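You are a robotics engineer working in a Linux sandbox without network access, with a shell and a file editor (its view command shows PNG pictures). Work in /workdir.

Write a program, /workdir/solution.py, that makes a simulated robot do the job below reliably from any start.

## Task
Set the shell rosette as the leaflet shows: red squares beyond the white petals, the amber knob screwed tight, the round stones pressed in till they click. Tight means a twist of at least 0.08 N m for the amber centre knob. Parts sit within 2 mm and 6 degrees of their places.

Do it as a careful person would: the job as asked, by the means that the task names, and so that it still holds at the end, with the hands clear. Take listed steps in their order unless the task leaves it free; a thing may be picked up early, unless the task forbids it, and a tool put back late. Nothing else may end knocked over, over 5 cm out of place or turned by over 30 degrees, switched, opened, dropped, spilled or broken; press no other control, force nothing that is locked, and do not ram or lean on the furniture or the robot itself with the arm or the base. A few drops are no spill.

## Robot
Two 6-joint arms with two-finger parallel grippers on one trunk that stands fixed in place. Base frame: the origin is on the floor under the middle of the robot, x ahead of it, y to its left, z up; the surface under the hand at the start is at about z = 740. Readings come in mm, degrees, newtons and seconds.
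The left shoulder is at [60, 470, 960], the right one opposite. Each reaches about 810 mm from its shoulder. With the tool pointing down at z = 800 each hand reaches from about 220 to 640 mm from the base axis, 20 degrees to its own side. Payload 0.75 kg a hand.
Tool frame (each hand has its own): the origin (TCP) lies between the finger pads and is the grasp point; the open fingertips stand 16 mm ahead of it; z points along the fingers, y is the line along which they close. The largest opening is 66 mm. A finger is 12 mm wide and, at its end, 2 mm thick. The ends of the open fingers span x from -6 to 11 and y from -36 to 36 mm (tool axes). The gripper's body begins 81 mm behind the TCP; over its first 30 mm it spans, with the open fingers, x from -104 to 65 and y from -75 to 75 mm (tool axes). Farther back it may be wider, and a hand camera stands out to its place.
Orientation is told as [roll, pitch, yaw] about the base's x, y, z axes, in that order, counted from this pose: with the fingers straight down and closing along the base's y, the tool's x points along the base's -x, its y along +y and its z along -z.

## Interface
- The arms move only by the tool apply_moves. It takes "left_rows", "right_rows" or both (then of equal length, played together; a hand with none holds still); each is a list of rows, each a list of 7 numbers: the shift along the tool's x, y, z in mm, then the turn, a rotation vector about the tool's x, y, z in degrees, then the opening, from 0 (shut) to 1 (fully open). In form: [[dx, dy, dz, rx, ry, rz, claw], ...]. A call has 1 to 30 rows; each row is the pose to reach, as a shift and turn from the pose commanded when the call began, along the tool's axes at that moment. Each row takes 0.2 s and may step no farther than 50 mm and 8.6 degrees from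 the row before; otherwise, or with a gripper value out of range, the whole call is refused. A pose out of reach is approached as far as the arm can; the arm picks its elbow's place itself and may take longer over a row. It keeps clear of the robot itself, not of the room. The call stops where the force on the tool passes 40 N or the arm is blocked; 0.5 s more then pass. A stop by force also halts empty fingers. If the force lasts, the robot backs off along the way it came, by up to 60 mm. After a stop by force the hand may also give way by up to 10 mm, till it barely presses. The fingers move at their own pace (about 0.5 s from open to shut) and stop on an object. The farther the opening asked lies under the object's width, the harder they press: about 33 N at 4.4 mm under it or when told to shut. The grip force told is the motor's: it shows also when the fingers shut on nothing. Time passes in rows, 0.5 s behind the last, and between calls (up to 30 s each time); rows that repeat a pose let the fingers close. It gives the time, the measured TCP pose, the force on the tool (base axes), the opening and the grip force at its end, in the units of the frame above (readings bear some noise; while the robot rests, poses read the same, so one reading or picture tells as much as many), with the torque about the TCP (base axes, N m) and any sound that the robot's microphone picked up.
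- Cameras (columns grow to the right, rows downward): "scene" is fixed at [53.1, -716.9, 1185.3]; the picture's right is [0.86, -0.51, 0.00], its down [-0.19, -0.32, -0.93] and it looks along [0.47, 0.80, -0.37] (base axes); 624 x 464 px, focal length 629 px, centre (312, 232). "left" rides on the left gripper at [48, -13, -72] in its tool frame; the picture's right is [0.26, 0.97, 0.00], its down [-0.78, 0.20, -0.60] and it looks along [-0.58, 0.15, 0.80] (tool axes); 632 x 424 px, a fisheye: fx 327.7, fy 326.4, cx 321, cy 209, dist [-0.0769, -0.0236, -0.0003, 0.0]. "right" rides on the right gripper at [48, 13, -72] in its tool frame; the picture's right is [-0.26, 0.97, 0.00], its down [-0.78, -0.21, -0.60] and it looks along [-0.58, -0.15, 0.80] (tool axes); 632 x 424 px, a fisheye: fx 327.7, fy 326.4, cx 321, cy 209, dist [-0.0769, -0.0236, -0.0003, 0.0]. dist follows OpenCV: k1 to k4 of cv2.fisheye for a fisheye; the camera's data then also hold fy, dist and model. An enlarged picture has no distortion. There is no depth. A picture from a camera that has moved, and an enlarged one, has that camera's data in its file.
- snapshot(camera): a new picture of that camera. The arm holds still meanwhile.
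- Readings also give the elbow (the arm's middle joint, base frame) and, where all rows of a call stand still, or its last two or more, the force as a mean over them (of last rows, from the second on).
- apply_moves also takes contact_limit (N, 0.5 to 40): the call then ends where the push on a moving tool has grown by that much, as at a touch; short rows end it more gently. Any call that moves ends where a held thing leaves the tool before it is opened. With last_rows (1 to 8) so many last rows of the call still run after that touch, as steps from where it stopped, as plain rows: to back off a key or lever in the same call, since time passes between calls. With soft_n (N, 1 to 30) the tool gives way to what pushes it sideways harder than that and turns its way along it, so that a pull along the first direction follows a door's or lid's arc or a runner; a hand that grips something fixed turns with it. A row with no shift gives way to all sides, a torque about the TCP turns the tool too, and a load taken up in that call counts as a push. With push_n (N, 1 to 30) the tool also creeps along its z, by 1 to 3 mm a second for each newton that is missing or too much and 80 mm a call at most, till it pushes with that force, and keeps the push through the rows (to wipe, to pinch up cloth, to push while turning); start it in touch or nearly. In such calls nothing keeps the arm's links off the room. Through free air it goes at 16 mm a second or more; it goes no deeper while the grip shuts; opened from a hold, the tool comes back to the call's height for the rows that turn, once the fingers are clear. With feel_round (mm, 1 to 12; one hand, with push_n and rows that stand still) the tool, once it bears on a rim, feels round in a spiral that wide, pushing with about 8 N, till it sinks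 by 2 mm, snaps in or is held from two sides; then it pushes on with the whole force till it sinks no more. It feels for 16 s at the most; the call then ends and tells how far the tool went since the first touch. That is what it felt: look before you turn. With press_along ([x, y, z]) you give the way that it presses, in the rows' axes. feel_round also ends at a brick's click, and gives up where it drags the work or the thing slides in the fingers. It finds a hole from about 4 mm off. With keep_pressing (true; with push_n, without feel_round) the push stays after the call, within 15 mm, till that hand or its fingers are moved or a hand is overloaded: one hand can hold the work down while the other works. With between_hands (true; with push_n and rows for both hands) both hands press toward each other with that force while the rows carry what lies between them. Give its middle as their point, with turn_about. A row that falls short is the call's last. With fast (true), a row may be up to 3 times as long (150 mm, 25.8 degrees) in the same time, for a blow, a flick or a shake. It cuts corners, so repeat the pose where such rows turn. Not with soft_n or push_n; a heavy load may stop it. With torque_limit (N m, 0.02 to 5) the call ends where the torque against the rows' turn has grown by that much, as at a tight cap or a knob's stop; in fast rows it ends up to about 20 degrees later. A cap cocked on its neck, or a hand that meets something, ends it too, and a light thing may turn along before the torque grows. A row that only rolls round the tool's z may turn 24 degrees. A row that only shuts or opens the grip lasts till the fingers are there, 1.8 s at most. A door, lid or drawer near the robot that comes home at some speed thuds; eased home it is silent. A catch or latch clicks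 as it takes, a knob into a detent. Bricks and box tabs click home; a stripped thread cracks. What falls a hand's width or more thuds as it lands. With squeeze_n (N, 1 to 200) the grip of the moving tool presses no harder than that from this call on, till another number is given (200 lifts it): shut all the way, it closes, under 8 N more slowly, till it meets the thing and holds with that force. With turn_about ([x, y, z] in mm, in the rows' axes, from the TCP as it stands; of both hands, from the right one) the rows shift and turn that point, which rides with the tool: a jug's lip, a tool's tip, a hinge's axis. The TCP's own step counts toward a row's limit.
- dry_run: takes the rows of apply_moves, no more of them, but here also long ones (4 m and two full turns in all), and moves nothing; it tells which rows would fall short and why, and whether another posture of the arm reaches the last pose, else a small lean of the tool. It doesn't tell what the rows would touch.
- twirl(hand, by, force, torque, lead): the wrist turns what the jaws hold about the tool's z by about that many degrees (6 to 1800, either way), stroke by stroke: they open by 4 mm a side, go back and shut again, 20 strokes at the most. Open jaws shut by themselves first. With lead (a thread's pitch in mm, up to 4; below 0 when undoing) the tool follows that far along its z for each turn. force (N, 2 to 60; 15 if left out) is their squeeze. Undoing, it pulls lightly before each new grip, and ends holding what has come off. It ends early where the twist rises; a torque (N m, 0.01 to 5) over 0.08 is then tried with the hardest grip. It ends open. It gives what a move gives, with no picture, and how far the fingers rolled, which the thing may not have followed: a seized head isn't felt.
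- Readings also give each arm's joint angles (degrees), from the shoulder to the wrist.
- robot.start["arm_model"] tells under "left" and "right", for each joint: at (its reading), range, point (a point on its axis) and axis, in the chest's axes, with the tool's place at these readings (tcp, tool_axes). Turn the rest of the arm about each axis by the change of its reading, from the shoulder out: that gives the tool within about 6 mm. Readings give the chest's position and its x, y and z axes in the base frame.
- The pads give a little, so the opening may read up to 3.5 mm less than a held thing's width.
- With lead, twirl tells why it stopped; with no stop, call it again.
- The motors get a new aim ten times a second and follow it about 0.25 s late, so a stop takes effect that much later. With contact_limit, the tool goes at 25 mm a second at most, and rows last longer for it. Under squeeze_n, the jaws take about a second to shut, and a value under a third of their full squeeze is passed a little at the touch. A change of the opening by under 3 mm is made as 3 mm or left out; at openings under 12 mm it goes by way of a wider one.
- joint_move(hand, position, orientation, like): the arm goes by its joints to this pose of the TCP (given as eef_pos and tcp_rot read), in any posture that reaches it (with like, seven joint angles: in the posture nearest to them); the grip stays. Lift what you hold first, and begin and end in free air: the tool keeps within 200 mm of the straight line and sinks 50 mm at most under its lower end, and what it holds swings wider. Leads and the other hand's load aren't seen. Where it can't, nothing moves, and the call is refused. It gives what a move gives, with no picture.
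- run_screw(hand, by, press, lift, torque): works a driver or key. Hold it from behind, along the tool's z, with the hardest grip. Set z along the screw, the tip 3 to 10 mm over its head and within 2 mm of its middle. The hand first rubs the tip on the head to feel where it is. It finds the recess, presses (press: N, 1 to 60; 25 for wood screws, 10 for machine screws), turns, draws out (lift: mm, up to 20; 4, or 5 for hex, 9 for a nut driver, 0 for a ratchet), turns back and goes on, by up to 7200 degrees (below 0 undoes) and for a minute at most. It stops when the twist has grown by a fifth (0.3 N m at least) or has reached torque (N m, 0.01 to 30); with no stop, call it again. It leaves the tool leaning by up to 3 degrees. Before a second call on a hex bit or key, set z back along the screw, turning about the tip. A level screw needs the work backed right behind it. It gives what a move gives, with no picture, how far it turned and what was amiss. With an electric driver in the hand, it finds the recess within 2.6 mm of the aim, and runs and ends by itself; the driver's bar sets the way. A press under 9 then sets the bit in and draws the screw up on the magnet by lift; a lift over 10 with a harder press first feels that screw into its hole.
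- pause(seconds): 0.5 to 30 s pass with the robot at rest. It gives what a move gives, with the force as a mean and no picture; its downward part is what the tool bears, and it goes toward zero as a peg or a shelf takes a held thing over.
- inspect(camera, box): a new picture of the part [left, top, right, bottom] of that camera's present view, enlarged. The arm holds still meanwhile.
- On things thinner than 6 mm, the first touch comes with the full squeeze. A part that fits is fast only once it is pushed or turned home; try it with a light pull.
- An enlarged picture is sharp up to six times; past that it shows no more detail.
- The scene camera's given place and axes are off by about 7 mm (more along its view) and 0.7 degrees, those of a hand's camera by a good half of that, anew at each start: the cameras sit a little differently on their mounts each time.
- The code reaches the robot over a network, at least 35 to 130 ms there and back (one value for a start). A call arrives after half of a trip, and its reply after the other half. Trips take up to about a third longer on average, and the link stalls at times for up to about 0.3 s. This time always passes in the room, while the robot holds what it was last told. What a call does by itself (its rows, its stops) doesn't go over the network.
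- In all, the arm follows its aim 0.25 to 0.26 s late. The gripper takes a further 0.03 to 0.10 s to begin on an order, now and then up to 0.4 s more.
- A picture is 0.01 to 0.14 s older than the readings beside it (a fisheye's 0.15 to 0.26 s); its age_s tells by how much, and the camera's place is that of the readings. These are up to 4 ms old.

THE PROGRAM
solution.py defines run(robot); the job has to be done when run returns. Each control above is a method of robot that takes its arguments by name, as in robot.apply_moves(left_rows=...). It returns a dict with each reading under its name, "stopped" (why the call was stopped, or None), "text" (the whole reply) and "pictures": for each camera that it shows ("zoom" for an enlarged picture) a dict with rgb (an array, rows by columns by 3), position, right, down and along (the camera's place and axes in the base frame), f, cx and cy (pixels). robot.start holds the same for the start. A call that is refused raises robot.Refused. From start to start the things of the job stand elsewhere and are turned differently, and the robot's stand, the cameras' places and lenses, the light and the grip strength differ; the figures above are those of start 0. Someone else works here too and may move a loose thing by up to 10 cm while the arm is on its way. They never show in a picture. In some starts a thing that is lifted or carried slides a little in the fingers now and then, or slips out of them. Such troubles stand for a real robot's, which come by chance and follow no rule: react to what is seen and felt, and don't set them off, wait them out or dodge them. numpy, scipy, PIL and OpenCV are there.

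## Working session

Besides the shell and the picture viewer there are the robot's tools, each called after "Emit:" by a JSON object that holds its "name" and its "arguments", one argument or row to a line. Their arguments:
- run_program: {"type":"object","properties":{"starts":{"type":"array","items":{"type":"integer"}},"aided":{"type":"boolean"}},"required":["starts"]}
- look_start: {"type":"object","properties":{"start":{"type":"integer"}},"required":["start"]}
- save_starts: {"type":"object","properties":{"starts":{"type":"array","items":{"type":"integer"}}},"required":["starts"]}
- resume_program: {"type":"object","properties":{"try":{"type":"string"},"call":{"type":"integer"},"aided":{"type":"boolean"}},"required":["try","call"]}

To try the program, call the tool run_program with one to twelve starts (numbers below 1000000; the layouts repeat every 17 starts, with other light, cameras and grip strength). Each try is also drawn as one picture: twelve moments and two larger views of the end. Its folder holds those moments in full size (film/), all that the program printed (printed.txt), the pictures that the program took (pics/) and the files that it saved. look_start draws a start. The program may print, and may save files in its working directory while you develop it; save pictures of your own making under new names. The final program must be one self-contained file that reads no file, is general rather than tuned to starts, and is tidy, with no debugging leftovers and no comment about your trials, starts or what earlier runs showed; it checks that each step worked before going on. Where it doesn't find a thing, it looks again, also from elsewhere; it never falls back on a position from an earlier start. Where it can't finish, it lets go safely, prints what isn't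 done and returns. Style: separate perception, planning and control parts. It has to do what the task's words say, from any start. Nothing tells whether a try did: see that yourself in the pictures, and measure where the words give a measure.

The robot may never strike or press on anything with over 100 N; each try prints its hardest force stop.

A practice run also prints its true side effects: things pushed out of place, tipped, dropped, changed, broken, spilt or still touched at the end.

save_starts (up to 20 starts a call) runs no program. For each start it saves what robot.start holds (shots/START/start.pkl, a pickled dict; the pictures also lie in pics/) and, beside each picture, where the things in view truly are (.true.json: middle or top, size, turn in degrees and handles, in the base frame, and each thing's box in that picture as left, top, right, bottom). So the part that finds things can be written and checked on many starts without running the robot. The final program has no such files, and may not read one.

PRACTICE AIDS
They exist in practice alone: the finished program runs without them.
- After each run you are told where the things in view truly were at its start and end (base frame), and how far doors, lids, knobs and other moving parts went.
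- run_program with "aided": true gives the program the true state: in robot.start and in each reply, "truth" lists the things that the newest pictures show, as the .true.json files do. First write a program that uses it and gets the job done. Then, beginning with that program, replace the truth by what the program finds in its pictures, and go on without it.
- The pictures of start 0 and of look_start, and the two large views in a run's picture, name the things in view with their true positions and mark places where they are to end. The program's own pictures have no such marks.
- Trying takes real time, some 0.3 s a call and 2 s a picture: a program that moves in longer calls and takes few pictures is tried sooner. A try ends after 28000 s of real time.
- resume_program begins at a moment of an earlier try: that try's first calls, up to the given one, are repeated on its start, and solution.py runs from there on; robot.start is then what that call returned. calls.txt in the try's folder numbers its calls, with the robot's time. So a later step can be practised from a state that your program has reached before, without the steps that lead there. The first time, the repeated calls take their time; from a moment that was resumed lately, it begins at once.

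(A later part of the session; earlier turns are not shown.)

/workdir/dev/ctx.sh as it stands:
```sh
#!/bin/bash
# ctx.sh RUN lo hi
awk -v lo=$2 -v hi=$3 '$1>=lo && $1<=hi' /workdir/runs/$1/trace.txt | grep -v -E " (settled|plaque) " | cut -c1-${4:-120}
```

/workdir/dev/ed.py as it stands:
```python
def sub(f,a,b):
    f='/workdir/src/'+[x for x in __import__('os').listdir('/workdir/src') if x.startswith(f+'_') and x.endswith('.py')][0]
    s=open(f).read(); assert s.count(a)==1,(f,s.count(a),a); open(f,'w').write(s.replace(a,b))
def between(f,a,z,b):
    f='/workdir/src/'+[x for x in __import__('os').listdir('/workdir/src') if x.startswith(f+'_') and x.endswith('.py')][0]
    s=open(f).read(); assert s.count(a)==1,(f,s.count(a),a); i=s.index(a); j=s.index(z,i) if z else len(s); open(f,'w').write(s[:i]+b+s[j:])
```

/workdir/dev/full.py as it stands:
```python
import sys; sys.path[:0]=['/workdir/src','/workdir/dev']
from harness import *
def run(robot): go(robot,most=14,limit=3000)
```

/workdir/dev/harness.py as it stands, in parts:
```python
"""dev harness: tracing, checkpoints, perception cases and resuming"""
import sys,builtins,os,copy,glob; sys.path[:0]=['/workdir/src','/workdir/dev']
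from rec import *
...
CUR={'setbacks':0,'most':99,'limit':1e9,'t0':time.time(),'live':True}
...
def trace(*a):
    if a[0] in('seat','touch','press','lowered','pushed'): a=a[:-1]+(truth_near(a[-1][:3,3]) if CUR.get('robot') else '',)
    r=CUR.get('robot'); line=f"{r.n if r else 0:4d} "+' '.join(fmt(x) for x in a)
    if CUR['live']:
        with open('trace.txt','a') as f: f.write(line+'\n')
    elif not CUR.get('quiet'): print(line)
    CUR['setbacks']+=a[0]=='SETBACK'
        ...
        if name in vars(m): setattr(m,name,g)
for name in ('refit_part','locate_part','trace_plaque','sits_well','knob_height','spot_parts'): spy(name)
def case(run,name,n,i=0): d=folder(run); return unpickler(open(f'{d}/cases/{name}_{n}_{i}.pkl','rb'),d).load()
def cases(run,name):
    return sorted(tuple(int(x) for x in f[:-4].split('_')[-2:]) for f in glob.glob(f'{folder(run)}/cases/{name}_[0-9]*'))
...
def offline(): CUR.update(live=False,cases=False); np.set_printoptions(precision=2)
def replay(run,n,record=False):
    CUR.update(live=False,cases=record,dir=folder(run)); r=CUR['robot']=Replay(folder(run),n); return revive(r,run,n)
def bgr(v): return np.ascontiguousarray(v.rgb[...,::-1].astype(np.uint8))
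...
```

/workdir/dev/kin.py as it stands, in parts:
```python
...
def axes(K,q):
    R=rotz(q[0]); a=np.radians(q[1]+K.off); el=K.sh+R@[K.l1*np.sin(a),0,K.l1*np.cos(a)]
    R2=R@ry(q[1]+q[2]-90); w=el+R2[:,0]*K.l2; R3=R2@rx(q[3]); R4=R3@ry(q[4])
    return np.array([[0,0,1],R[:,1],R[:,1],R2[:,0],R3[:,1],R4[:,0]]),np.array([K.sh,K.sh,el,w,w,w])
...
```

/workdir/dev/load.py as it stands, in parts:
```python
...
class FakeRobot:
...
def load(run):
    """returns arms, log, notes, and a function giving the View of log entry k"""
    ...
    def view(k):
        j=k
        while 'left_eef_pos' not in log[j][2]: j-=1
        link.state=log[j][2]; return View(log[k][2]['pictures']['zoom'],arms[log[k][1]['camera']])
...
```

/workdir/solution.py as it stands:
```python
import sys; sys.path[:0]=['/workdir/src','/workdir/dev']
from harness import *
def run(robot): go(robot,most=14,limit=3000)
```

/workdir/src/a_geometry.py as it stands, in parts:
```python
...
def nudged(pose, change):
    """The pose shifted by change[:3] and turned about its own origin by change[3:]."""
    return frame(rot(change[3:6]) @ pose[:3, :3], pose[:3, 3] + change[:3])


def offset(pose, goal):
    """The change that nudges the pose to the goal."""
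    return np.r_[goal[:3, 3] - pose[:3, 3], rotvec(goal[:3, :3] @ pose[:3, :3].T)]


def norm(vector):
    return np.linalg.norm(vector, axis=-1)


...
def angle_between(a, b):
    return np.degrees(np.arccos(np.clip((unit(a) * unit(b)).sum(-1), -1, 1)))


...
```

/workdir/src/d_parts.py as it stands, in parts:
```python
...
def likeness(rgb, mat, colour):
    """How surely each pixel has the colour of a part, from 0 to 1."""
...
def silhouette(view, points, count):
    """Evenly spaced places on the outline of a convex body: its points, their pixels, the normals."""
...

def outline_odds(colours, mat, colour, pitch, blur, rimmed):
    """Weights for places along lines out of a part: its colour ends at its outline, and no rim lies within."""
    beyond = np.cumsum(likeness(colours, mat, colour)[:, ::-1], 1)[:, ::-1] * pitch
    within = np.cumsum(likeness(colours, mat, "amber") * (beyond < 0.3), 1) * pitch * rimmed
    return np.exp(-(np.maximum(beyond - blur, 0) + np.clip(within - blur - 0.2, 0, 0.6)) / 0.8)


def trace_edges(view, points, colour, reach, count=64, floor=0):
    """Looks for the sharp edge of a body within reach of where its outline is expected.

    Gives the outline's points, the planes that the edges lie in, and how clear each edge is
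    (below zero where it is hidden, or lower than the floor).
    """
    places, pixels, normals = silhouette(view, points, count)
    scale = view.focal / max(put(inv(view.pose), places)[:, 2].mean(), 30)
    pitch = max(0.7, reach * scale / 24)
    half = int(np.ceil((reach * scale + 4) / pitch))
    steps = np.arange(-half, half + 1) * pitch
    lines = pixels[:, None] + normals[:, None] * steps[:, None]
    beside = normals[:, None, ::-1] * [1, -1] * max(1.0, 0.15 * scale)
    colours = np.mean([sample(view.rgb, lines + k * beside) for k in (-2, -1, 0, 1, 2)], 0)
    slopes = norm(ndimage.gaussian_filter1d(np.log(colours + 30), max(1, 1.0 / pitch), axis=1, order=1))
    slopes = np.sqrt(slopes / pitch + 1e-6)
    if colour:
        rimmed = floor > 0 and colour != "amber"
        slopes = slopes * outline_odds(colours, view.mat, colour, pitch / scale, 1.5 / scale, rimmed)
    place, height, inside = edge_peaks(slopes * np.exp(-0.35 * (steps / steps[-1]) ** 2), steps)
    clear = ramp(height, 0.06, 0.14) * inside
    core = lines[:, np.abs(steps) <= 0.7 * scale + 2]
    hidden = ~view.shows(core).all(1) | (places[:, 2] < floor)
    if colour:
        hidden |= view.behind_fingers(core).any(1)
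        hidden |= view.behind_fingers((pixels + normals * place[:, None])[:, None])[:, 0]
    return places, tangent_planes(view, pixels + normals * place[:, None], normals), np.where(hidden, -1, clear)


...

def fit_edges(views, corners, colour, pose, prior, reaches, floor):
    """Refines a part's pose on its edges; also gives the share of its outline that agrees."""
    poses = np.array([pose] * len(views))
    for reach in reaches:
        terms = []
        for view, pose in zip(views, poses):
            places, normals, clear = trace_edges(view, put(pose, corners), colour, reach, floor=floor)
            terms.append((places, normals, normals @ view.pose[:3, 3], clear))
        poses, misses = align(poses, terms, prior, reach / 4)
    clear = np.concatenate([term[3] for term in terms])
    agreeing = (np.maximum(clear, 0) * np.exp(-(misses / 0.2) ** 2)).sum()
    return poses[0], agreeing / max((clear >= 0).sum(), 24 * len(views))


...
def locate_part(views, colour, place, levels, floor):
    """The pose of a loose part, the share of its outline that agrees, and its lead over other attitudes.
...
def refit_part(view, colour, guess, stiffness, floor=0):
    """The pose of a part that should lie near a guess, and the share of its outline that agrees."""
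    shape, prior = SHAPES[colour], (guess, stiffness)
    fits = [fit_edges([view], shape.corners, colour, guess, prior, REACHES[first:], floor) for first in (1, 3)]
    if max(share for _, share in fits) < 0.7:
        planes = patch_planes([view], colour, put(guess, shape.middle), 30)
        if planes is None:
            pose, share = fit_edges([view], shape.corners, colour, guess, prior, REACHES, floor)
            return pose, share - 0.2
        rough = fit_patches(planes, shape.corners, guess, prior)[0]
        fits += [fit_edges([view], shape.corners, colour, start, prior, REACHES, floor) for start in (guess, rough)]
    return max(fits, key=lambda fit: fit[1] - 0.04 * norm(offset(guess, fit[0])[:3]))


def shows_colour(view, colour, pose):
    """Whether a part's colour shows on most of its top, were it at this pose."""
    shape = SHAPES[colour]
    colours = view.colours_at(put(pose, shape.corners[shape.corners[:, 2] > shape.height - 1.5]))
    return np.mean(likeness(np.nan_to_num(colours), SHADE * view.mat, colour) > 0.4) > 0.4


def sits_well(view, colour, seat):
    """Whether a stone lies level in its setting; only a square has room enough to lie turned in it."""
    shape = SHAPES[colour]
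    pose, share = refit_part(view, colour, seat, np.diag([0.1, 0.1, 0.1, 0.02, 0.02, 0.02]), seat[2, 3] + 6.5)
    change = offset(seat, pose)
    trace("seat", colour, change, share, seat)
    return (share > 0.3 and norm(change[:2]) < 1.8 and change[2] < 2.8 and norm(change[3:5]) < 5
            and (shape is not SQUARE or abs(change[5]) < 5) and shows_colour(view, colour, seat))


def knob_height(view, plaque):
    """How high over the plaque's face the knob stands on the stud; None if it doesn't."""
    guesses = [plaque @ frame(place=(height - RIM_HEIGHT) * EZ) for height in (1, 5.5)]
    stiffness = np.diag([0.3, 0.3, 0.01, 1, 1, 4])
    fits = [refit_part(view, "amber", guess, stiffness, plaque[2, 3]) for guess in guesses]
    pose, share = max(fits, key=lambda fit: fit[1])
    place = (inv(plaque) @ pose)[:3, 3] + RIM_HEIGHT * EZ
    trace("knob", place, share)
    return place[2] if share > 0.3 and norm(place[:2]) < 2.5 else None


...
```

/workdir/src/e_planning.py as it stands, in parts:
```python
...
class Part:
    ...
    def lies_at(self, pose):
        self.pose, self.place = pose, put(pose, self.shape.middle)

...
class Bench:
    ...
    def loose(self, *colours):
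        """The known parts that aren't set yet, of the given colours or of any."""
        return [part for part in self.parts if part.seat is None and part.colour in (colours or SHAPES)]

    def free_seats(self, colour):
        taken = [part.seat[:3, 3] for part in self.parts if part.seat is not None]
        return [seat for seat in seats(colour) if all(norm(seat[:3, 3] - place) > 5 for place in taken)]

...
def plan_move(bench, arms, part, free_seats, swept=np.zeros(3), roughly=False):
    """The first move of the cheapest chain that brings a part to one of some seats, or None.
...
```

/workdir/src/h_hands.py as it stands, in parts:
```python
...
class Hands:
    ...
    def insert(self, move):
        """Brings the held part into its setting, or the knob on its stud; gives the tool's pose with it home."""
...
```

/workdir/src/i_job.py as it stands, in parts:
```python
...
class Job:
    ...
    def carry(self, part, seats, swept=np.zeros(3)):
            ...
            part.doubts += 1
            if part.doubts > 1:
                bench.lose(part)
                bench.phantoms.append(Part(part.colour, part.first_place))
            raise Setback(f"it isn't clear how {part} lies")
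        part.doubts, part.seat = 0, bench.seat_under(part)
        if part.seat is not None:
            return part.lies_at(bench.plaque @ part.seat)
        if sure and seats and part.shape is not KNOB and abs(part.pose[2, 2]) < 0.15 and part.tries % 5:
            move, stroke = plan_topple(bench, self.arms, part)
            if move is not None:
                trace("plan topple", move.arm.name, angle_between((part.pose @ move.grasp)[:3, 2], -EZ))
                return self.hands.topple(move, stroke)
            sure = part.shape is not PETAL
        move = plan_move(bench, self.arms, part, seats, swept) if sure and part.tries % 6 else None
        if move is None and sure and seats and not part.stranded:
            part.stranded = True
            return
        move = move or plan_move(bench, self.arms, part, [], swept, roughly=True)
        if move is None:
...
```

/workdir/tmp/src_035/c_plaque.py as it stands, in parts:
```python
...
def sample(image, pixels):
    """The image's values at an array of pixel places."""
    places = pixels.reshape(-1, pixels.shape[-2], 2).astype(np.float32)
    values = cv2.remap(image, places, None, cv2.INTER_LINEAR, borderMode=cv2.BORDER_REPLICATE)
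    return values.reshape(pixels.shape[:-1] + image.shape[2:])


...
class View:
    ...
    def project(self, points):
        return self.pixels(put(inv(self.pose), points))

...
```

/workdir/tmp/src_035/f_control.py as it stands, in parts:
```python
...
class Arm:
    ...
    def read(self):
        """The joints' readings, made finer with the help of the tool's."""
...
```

View /workdir/tmp/a.png

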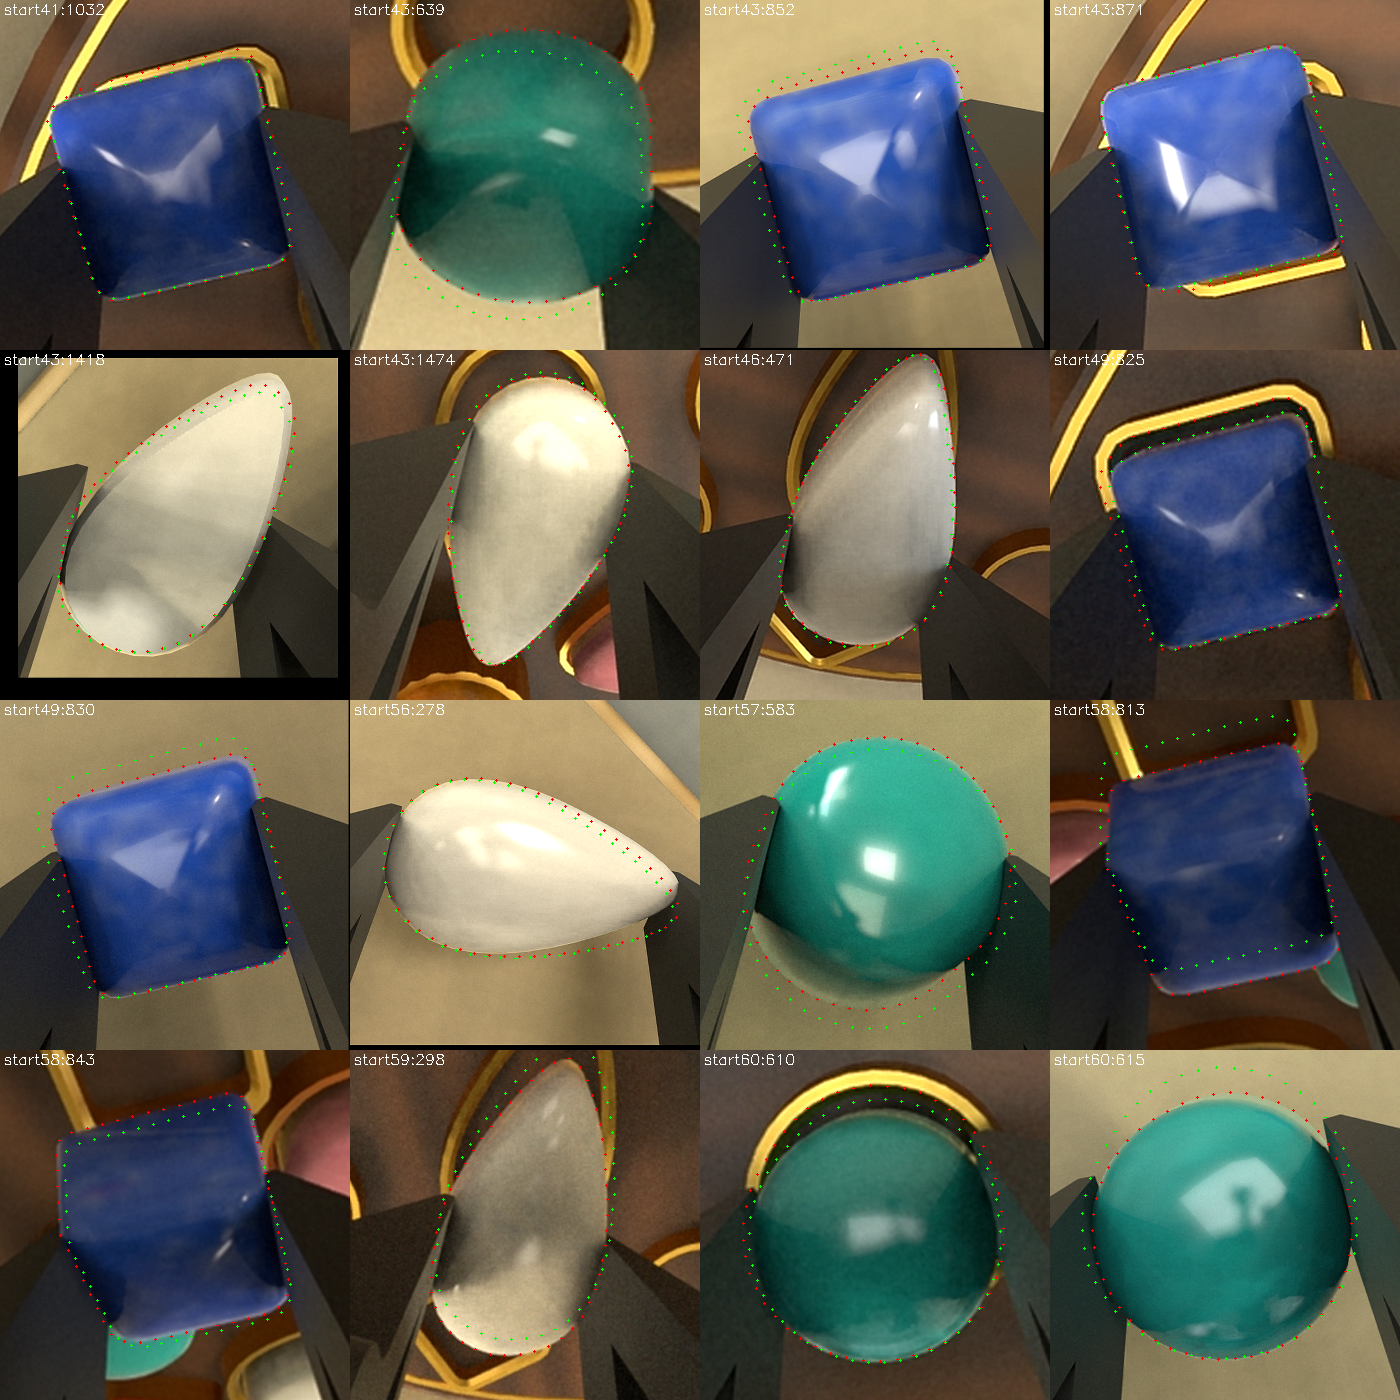

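```bash
cd /workdir && cp -r src tmp/src_038 && cat > /tmp/e.py <<'E'
import sys; sys.path.insert(0,'/workdir/dev')
from ed import *
between('d','def outline_odds(','def trace_edges(','''def outline_odds(colours, mat, colour, pitch, blur, rimmed, strict):
    """Weights for places along lines out of a part: its colour ends at its outline, and no rim lies within.

    Taken strictly, nothing of another colour lies within, not even a flank that mirrors its surroundings.
    """
    beyond, dim = (np.cumsum(likeness(colours, shade * mat, colour)[:, ::-1], 1)[:, ::-1] * pitch
                   for shade in (1, SHADE))
    if strict and colour != "white":
        within = np.clip(np.cumsum(dim < 0.15, 1) * pitch * (dim[:, :1] > 0.15) - blur - 0.5, 0, 1)
    else:
        gold = likeness(colours, mat, "amber") * (beyond < 0.3) * (rimmed and colour != "amber")
        within = np.clip(np.cumsum(gold, 1) * pitch - blur - 0.2, 0, 0.6)
    return np.exp(-(np.maximum(beyond - blur, 0) + within) / 0.8)


''')
sub('d','reach, count=64, floor=0):','reach, count=64, floor=0, strict=False):')
sub('d','''        rimmed = floor > 0 and colour != "amber"
        slopes = slopes * outline_odds(colours, view.mat, colour, pitch / scale, 1.5 / scale, rimmed)''','''        slopes = slopes * outline_odds(colours, view.mat, colour, pitch / scale, 1.5 / scale, floor > 0, strict)''')
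sub('d','def fit_edges(views, corners, colour, pose, prior, reaches, floor):','def fit_edges(views, corners, colour, pose, prior, reaches, floor, strict=False):')
sub('d','colour, reach, floor=floor)','colour, reach, floor=floor, strict=strict)')
sub('d','''    fits = [fit_edges([view], shape.corners, colour, guess, prior, REACHES[first:], floor) for first in (1, 3)]''',
'''    fits = [fit_edges([view], shape.corners, colour, guess, prior, REACHES[first:], floor, strict)
            for first, strict in ((1, False), (3, False), (2, True))]''')
E
python3 /tmp/e.py; cat > dev/t38.py <<'E'
"""all refits, old source against new: python3 dev/t38.py SRC OUT"""
import sys; SRC=sys.argv[1]; sys.path.insert(0,SRC); import d_parts
from harness import *
from multiprocessing import Pool
globals().update({k:v for k,v in M.items() if not k.startswith('__')})
offline(); CUR['quiet']=True; CUR['robot']=None; cv2.setNumThreads(1)
def one(job):
    run,n,i,T=job; a,k=case(run,'refit_part',n,i); v,colour,guess,stiff=a[:4]
    if colour=='amber': return None
    kind='hand' if len(a)==4 else 'seat' if stiff[0,0]==0.1 else 'pick'
    pose,share=refit_part(*a,**k); axes=np.kron(np.eye(2),v.tool[:3,:3]) if kind=='hand' else np.eye(6)
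    T=[t for t in T if colour in t['name'] and norm(np.array(t['centre'][:2])-guess[:2,3])<12]
    return run,n,i,colour,kind,np.r_[axes.T@offset(guess,pose),share],(T[0]['centre'][2],T[0]['tilt']) if T else None,kind=='seat' and bool(sits_well(v,colour,guess))
if __name__=='__main__':
    jobs=[]
    for d in sorted(glob.glob('runs/038_*')+glob.glob('runs/036_start4*')):
        L=pickle.load(open(d+'/log.pkl','rb'))[0]; jobs+=[(d[5:],n,i,L[n][2].get('truth') or []) for n,i in cases(d[5:],'refit_part')]
    with Pool(2) as p: R=[r for r in p.map(one,jobs,8) if r]
    pickle.dump(R,open(sys.argv[2],'wb')); print(d_parts.__file__)
    for kind in ('hand','pick','seat'):
      for c in ('white','pink','teal','red','blue'):
        A=np.array([r[5] for r in R if r[3]==c and r[4]==kind])
        print(f'{kind} {c:6s} {len(A):4d} share {A[:,6].mean():.3f} low {(A[:,6]<0.75).sum():3d} <.3 {(A[:,6]<0.3).sum():3d} far {(norm(A[:,:3])>2).sum():3d} pitched {(abs(A[:,4])>3).sum():3d} mean',A[:,[0,2,4]].mean(0),'sd',A[:,[0,2,4]].std(0))
    S=[r for r in R if r[4]=='seat' and r[6]]; good=lambda r:r[6][0]<779.6 and r[6][1]<4
    print('seated',sum(map(good,S)),'rejected',sum(good(r) and not r[7] for r in S),'| bad',sum(not good(r) for r in S),'accepted',[(r[0],r[1],r[3],r[6]) for r in S if not good(r) and r[7]])
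E
timeout 280 python3 dev/t38.py /workdir/tmp/src_038 tmp/r_old.pkl; timeout 290 python3 dev/t38.py /workdir/src tmp/r_new.pkl
```

```text
/workdir/tmp/src_038/d_parts.py
hand white    68 share 0.880 low   5 <.3   1 far   1 pitched   4 mean [-0.18 -0.1   0.17] sd [0.62 0.57 1.3 ]
hand pink     75 share 0.866 low   5 <.3   0 far   0 pitched   0 mean [-0.22  0.09  0.32] sd [0.6  0.73 0.67]
hand teal    127 share 0.851 low  14 <.3   2 far   6 pitched   5 mean [-0.02 -0.41  0.17] sd [0.69 0.82 1.17]
hand red      53 share 0.864 low   4 <.3   0 far   0 pitched   0 mean [ 0.03 -0.32  0.23] sd [0.56 0.63 0.52]
hand blue     83 share 0.875 low   8 <.3   1 far   9 pitched   7 mean [-0.01 -0.36 -0.1 ] sd [0.91 0.94 1.98]
pick white    82 share 0.922 low   5 <.3   2 far   4 pitched   0 mean [-0.11 -0.17  0.  ] sd [0.54 0.41 0.01]
pick pink     86 share 0.929 low   3 <.3   1 far   2 pitched   0 mean [ 0.05 -0.28  0.  ] sd [0.41 0.41 0.01]
pick teal    126 share 0.895 low   4 <.3   3 far   4 pitched   0 mean [0.   0.09 0.  ] sd [0.48 0.4  0.01]
pick red      54 share 0.920 low   0 <.3   0 far   1 pitched   0 mean [-0.22 -0.06 -0.  ] sd [0.49 0.31 0.01]
pick blue     84 share 0.919 low   1 <.3   1 far   5 pitched   0 mean [-0.16  0.13  0.  ] sd [0.65 0.34 0.01]
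seat white   107 share 0.697 low  63 <.3   1 far   4 pitched   0 mean [0.08 0.32 0.14] sd [0.41 0.43 0.69]
seat pink    106 share 0.653 low  75 <.3   2 far   1 pitched   0 mean [-0.02  0.36  0.16] sd [0.37 0.38 0.74]
seat teal    107 share 0.641 low  60 <.3   7 far   1 pitched   0 mean [0.08 0.76 0.09] sd [0.31 0.41 0.32]
seat red     109 share 0.670 low  72 <.3   3 far   1 pitched   0 mean [-0.11  0.23  0.02] sd [0.44 0.23 0.59]
seat blue    110 share 0.734 low  47 <.3   3 far   4 pitched   0 mean [-0.16  0.28  0.08] sd [0.56 0.54 0.58]
seated 463 rejected 15 | bad 14 accepted [('036_start43', 1185, 'red', (782.0, 90)), ('036_start43', 1185, 'pink', (781.0, 17)), ('036_start43', 1341, 'red', (782.0, 90)), ('036_start43', 1492, 'red', (782.0, 90)), ('036_start43', 1496, 'white', (780.0, 90)), ('036_start46', 437, 'white', (779.0, 5)), ('036_start49', 422, 'pink', (779.0, 6)), ('036_start49', 560, 'teal', (779.0, 4)), ('038_start43', 736, 'red', (779.0, 13)), ('038_start58', 514, 'teal', (780.0, 5)), ('038_start63', 670, 'teal', (780.0, 12))]
/workdir/src/d_parts.py
hand white    68 share 0.880 low   5 <.3   1 far   1 pitched   4 mean [-0.18 -0.1   0.17] sd [0.62 0.57 1.3 ]
hand pink     75 share 0.880 low   4 <.3   0 far   0 pitched   0 mean [-0.24  0.12  0.33] sd [0.59 0.73 0.67]
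hand teal    127 share 0.859 low  10 <.3   2 far   4 pitched   2 mean [-0.08 -0.32  0.1 ] sd [0.64 0.77 0.98]
hand red      53 share 0.867 low   4 <.3   0 far   0 pitched   0 mean [ 0.02 -0.3   0.22] sd [0.57 0.62 0.5 ]
hand blue     83 share 0.892 low   3 <.3   1 far   5 pitched   2 mean [-0.11 -0.26 -0.3 ] sd [0.72 0.81 0.97]
pick white    82 share 0.922 low   5 <.3   2 far   4 pitched   0 mean [-0.11 -0.17  0.  ] sd [0.54 0.41 0.01]
pick pink     86 share 0.930 low   3 <.3   1 far   2 pitched   0 mean [ 0.05 -0.28  0.  ] sd [0.41 0.41 0.01]
pick teal    126 share 0.896 low   4 <.3   3 far   4 pitched   0 mean [0.   0.09 0.  ] sd [0.48 0.4  0.01]
pick red      54 share 0.920 low   0 <.3   0 far   1 pitched   0 mean [-0.21 -0.06 -0.  ] sd [0.49 0.31 0.01]
pick blue     84 share 0.920 low   1 <.3   1 far   5 pitched   0 mean [-0.16  0.12  0.  ] sd [0.65 0.33 0.01]
seat white   107 share 0.697 low  63 <.3   1 far   4 pitched   0 mean [0.08 0.32 0.14] sd [0.41 0.43 0.69]
seat pink    106 share 0.717 low  52 <.3   0 far   0 pitched   0 mean [-0.02  0.23  0.16] sd [0.29 0.36 0.53]
seat teal    107 share 0.674 low  50 <.3   5 far   1 pitched   0 mean [0.13 0.74 0.13] sd [0.21 0.43 0.2 ]
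seat red     109 share 0.702 low  58 <.3   3 far   1 pitched   0 mean [-0.08  0.19  0.02] sd [0.38 0.24 0.54]
seat blue    110 share 0.764 low  35 <.3   3 far   3 pitched   0 mean [-0.19  0.27  0.07] sd [0.46 0.52 0.47]
seated 463 rejected 12 | bad 14 accepted [('036_start43', 1185, 'red', (782.0, 90)), ('036_start43', 1185, 'pink', (781.0, 17)), ('036_start43', 1341, 'red', (782.0, 90)), ('036_start43', 1492, 'red', (782.0, 90)), ('036_start43', 1496, 'white', (780.0, 90)), ('036_start46', 437, 'white', (779.0, 5)), ('036_start49', 422, 'pink', (779.0, 6)), ('036_start49', 560, 'teal', (779.0, 4)), ('038_start43', 736, 'red', (779.0, 13)), ('038_start58', 514, 'teal', (780.0, 5)), ('038_start63', 670, 'teal', (780.0, 12))]
```

```bash
cd /workdir && cat > dev/t39.py <<'E'
from harness import *
globals().update({k:v for k,v in M.items() if not k.startswith('__')})
offline(); R=pickle.load(open('tmp/r_new.pkl','rb')); ims=[]
good=lambda r:r[6][0]<779.6 and r[6][1]<4
sel=[r for r in R if r[4]=='seat' and r[6] and good(r)!=r[7]]; sel.sort(key=lambda r:good(r))
for run,n,i,c,kind,A,T,ok in sel[:24]:
    print(run,n,c,A,T,ok)
    a,k=case(run,'refit_part',n,i); v=a[0]; sh=SHAPES[c]; pose,share=refit_part(*a,**k); im=bgr(v); m=v.project(put(pose,sh.middle))
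    Z=240/(2*(sh.radius+8)*v.focal/put(inv(v.pose),pose[:3,3])[2])
    im=cv2.warpAffine(im,np.array([[Z,0,120-m[0]*Z],[0,Z,120-m[1]*Z]]),(240,240),flags=cv2.INTER_CUBIC); T_=lambda p:(p-m)*Z+120
    im=np.clip(im*1.3,0,255).astype(np.uint8)
    for p in T_(silhouette(v,put(pose,sh.corners),40)[1]): cv2.circle(im,tuple(p.round().astype(int)),1,(0,255,0),-1)
    cv2.putText(im,f'{run[9:]}:{n} {T} {A[6]:.2f}',(3,14),0,0.42,(255,255,255),1); ims.append(im)
while len(ims)%6: ims.append(0*ims[0])
cv2.imwrite('tmp/a.png',np.vstack([np.hstack(ims[i:i+6]) for i in range(0,len(ims),6)]))
E
python3 dev/t39.py
```

```text
036_start43 1185 red [-0.26 -0.89  0.95  1.24 -0.23 -0.19  0.35] (782.0, 90) True
036_start43 1185 pink [ 0.11  1.14 -0.04  0.17  1.86 -4.58  0.58] (781.0, 17) True
036_start43 1341 red [-0.2   0.18  0.07 -0.23 -0.27 -0.15  0.74] (782.0, 90) True
036_start43 1492 red [-0.98  0.27  0.36 -0.45 -1.04  0.48  0.37] (782.0, 90) True
036_start43 1496 white [-0.46 -0.77  0.99  0.97  0.58 -1.8   0.33] (780.0, 90) True
036_start46 437 white [ 0.54 -0.54  1.09 -1.24 -0.91 -0.11  0.82] (779.0, 5) True
036_start49 422 pink [ 1.04  0.29  1.68 -0.21 -1.82 -0.05  0.8 ] (779.0, 6) True
036_start49 560 teal [ 0.65  0.09  1.19 -0.32  0.54 -0.13  0.71] (779.0, 4) True
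038_start43 736 red [ 0.24 -0.4   0.65  2.14 -0.22 -1.14  0.54] (779.0, 13) True
038_start58 514 teal [ 0.4  -0.15  1.25  0.05  0.38  0.02  0.75] (780.0, 5) True
038_start63 670 teal [ 1.03 -0.74  1.64  0.56  0.58 -0.03  0.77] (780.0, 12) True
036_start43 905 teal [-0.11 -0.14 -0.04  0.12 -0.05 -0.05  0.53] (777.0, 0) False
036_start46 955 red [-0.   -0.02 -0.01  0.04  0.01  0.01  0.12] (777.0, 0) False
036_start48 886 teal [ 0.   0.   0.   0.   0.   0.  -0.2] (777.0, 0) False
036_start48 888 red [ 0.66 -0.3  -0.23  0.24  0.56 -0.02  0.33] (777.0, 0) False
036_start49 890 teal [ 0.   0.   0.   0.   0.   0.  -0.2] (777.0, 0) False
036_start49 892 teal [ 0.   0.   0.   0.   0.   0.  -0.2] (777.0, 0) False
038_start50 917 red [-0.94  0.07  0.01 -0.07 -0.78 -0.08  0.49] (777.0, 0) False
038_start51 837 blue [ 0.   0.   0.   0.   0.   0.  -0.2] (777.0, 0) False
038_start56 843 blue [ 0.   0.   0.   0.   0.   0.  -0.2] (777.0, 0) False
038_start57 906 blue [ 0.   0.   0.   0.   0.   0.  -0.2] (777.0, 0) False
038_start61 824 red [ 0.   0.   0.   0.   0.   0.  -0.2] (777.0, 0) False
038_start63 954 red [-0.9   0.33  0.08 -0.21 -0.77 -0.23  0.53] (777.0, 0) False
```

View /workdir/tmp/a.png

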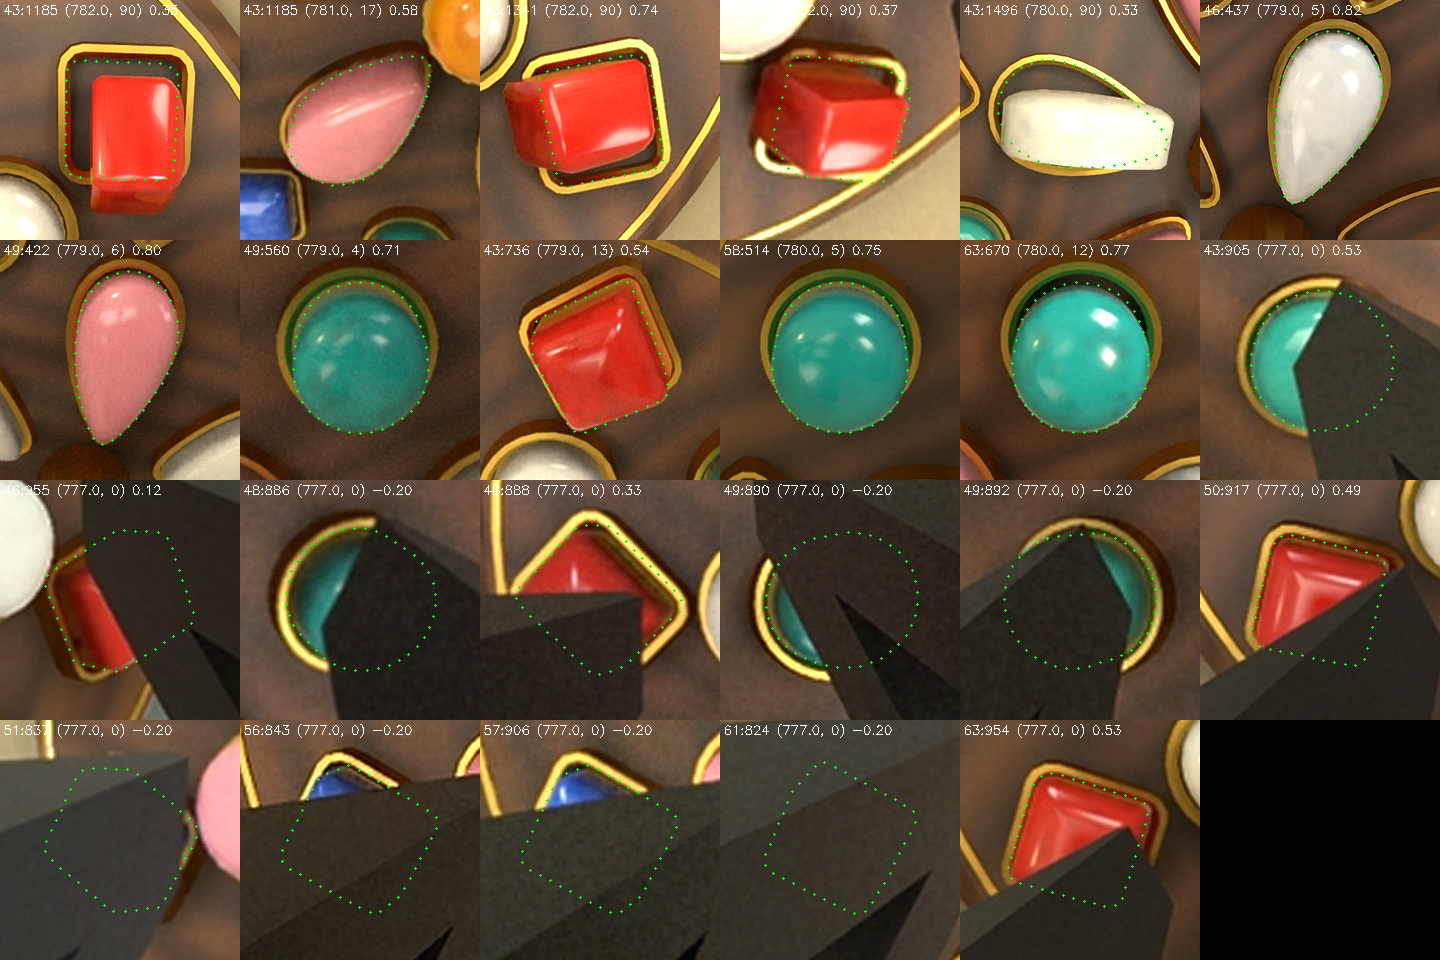

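```bash
cd /workdir && cat > dev/t40.py <<'E'
from harness import *
globals().update({k:v for k,v in M.items() if not k.startswith('__')})
offline(); R=pickle.load(open('tmp/r_new.pkl','rb')); O=[]
good=lambda r:r[6][0]<779.6 and r[6][1]<4
for r in [r for r in R if r[4]=='seat' and r[6] and r[7]]:
    run,n,i,c,kind,A,T,ok=r
    a,k=case(run,'refit_part',n,i); v=a[0]; sh=SHAPES[c]; pose=nudged(a[2],A[:6]); 
    places,pixels,normals=silhouette(v,put(pose,sh.corners),48); scale=v.focal/put(inv(v.pose),pose[:3,3])[2]
    s=[np.mean((likeness(sample(v.rgb,pixels+normals*d*scale),v.mat,c)>0.5)&(places[:,2]>a[4])) for d in (1.2,1.8,2.5)]
    O.append((good(r),c,s))
    if not good(r) or s[1]>0.04: print(run,n,c,T,np.round(s,2))
E
python3 dev/t40.py
```

```text
036_start43 1185 red (782.0, 90) [0.35 0.21 0.17]
036_start43 1185 pink (781.0, 17) [0. 0. 0.]
036_start43 1341 red (782.0, 90) [0. 0. 0.]
036_start43 1492 red (782.0, 90) [0. 0. 0.]
036_start43 1496 white (780.0, 90) [0.15 0.08 0.02]
036_start46 437 white (779.0, 5) [0. 0. 0.]
036_start49 422 pink (779.0, 6) [0. 0. 0.]
036_start49 560 teal (779.0, 4) [0. 0. 0.]
038_start43 736 red (779.0, 13) [0. 0. 0.]
038_start58 514 teal (780.0, 5) [0. 0. 0.]
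038_start63 670 teal (780.0, 12) [0. 0. 0.]
```

```bash
cd /workdir && sed -i 's/&(places\[:,2\]>a\[4\])//' dev/t40.py && python3 dev/t40.py
```

```text
036_start43 1185 red (782.0, 90) [0.35 0.21 0.17]
036_start43 1185 pink (781.0, 17) [0. 0. 0.]
036_start43 1341 red (782.0, 90) [0.17 0.08 0.12]
036_start43 1492 red (782.0, 90) [0.08 0.1  0.12]
036_start43 1496 white (780.0, 90) [0.15 0.08 0.02]
036_start46 437 white (779.0, 5) [0. 0. 0.]
036_start49 422 pink (779.0, 6) [0. 0. 0.]
036_start49 560 teal (779.0, 4) [0. 0. 0.]
036_start49 894 pink (777.0, 0) [0.35 0.19 0.  ]
038_start43 736 red (779.0, 13) [0. 0. 0.]
038_start58 514 teal (780.0, 5) [0. 0. 0.]
038_start59 897 pink (777.0, 0) [0.33 0.21 0.  ]
038_start63 670 teal (780.0, 12) [0. 0. 0.]
```

```bash
cd /workdir && cat > /tmp/e.py <<'E'
import sys; sys.path.insert(0,'/workdir/dev')
from ed import *
between('d','def sits_well(','def knob_height','''def spills_over(view, colour, pose):
    """Whether a part's colour shows outside the outline that it would have at this pose."""
    _, pixels, normals = silhouette(view, put(pose, SHAPES[colour].corners), 48)
    outside = pixels + normals * 2.1 * view.focal / put(inv(view.pose), pose[:3, 3])[2]
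    return np.mean(likeness(sample(view.rgb, outside), view.mat, colour) > 0.5) > 0.05


def sits_well(view, colour, seat):
    """Whether a stone lies level in its setting; only a square has room enough to lie turned in it."""
    shape = SHAPES[colour]
    pose, share = refit_part(view, colour, seat, np.diag([0.1, 0.1, 0.1, 0.02, 0.02, 0.02]), seat[2, 3] + 6.5)
    change = offset(seat, pose)
    trace("seat", colour, change, share, seat)
    return (share > 0.3 and norm(change[:2]) < 1.8 and change[2] < 2.8 and norm(change[3:5]) < 5
            and (shape is not SQUARE or abs(change[5]) < 5)
            and shows_colour(view, colour, seat) and not spills_over(view, colour, pose))


''')
E
python3 /tmp/e.py; timeout 290 python3 dev/t38.py /workdir/src tmp/r_new.pkl | tail -1; bash dev/ctx.sh 038_start57 540 640 120 | grep -E "====|plan|measure|SETB|down|stock"; cat > dev/t41.py <<'E'
"""is there a chain for stones on their side?"""
from harness import *
globals().update({k:v for k,v in M.items() if not k.startswith('__')})
offline(); CUR['quiet']=True
for f in sorted(glob.glob('runs/03[68]_*/trace.txt')):
    run=f.split('/')[1]; L=open(f).read().split('\n')
    for i,l in enumerate(L):
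        if 'plan topple' in l:
            head=[x for x in L[:i] if '====' in x][-1].split(); m=[x for x in L[:i] if ' measure ' in x][-1]
            if head[2]!='teal': continue
            n=int(m.split()[0]); ck=max(int(c[:-4]) for c in os.listdir(f'runs/{run}/ck') if c[0].isdigit() and int(c[:-4])<n)
            job=replay(run,ck); a,k=case(run,'locate_part',n); pose,_,_=locate_part(*a,**k)
            part=min(job.bench.loose('teal'),key=lambda p:norm(p.place-pose[:3,3])); part.lies_at(pose)
            mv=plan_move(job.bench,job.arms,part,job.bench.free_seats('teal'))
            print(run,n,part.place,None if mv is None else (mv.arm.name,round(angle_between((part.pose@mv.grasp)[:3,2],-EZ)),round(angle_between(mv.drop[:3,2],-EZ)),(mv.drop@inv(mv.grasp))[2,:3]))
E
timeout 250 python3 dev/t41.py
```

```text
seated 463 rejected 14 | bad 14 accepted [('036_start43', 1185, 'pink', (781.0, 17)), ('036_start46', 437, 'white', (779.0, 5)), ('036_start49', 422, 'pink', (779.0, 6)), ('036_start49', 560, 'teal', (779.0, 4)), ('038_start43', 736, 'red', (779.0, 13)), ('038_start58', 514, 'teal', (780.0, 5)), ('038_start63', 670, 'teal', (780.0, 12))]
 540 measure teal 1 0.89 0.92 [313.1 53.1 761.3] [1.0 0.0 -0.0] 0.00
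 540 plan topple left 0.00
 548 ==== teal [269.6 164.1 751.2] 1 2
 550 measure: no patch
 552 measure: no patch
 552 SETBACK the teal round stone isn't where it was seen
 554 stock teal [270.6 68.4 757.7]
 556 ==== teal [270.6 68.4 757.7] 0 2
 558 measure teal 1 0.83 0.24 [263.5 64.8 756.8] [0.0 0.0 -1.0] 0.01
 558 plan left False tilt 40.01 34.00
 570 down [-0.6 -0.4 1.1]
 573 ==== teal [307.5 123.3 762.4] 1 2
 575 measure teal 1 0.85 0.82 [301.6 115.4 761.7] [1.0 -0.0 -0.0] 0.02
 575 plan left False tilt 40.02 34.00
 586 down [-0.2 -1.1 1.8]
 589 ==== teal [308.2 124.6 760.7] 2 2
 591 measure teal 1 0.93 0.33 [308.4 123.1 750.3] [0.0 0.0 1.0] 0.01
 591 plan left True tilt 10.00 10.00
 611 ==== press left 7.50
 622 ==== teal [323.5 58.5 762.2] 2 1
 624 measure teal 1 0.94 0.38 [321.9 59.6 750.9] [0.0 0.0 1.0] 0.00
 624 plan left True tilt 10.00 10.00
036_start37 616 [341.37  26.93 760.97] ('right', 40, 34, array([0.28, 0.  , 0.96]))
036_start37 625 [356.61  26.3  760.49] ('right', 40, 34, array([0.28, 0.  , 0.96]))
036_start37 634 [372.11  23.29 759.96] ('right', 30, 41, array([ 0.33, -0.  ,  0.95]))
036_start51 566 [327.43 -58.73 760.67] ('right', 40, 34, array([0.28, 0.  , 0.96]))
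036_start51 611 [339.47 -66.66 760.12] ('right', 40, 34, array([0.28, 0.  , 0.96]))
036_start51 621 [354.68 -68.66 760.13] ('right', 40, 34, array([0.28, 0.  , 0.96]))
036_start54 591 [342.05  61.93 761.07] ('left', 40, 34, array([0.28, 0.  , 0.96]))
036_start54 600 [354.91  70.93 761.31] ('left', 40, 34, array([0.28, 0.  , 0.96]))
038_start51 572 [327.71 -56.71 760.61] ('right', 40, 34, array([0.28, 0.  , 0.96]))
038_start57 540 [307.25  49.79 761.32] ('left', 40, 34, array([0.28, 0.  , 0.96]))
```

```bash
cd /workdir && cat > /tmp/e.py <<'E'
import sys; sys.path.insert(0,'/workdir/dev')
from ed import *
sub('i','if sure and seats and part.shape is not KNOB and abs(','if sure and seats and part.shape in (PETAL, SQUARE) and abs(')
E
python3 /tmp/e.py; cp dev/full.py solution.py; df -h /workdir | tail -1
```

```text
/dev/vda        252G   15G   67G  18% /
```

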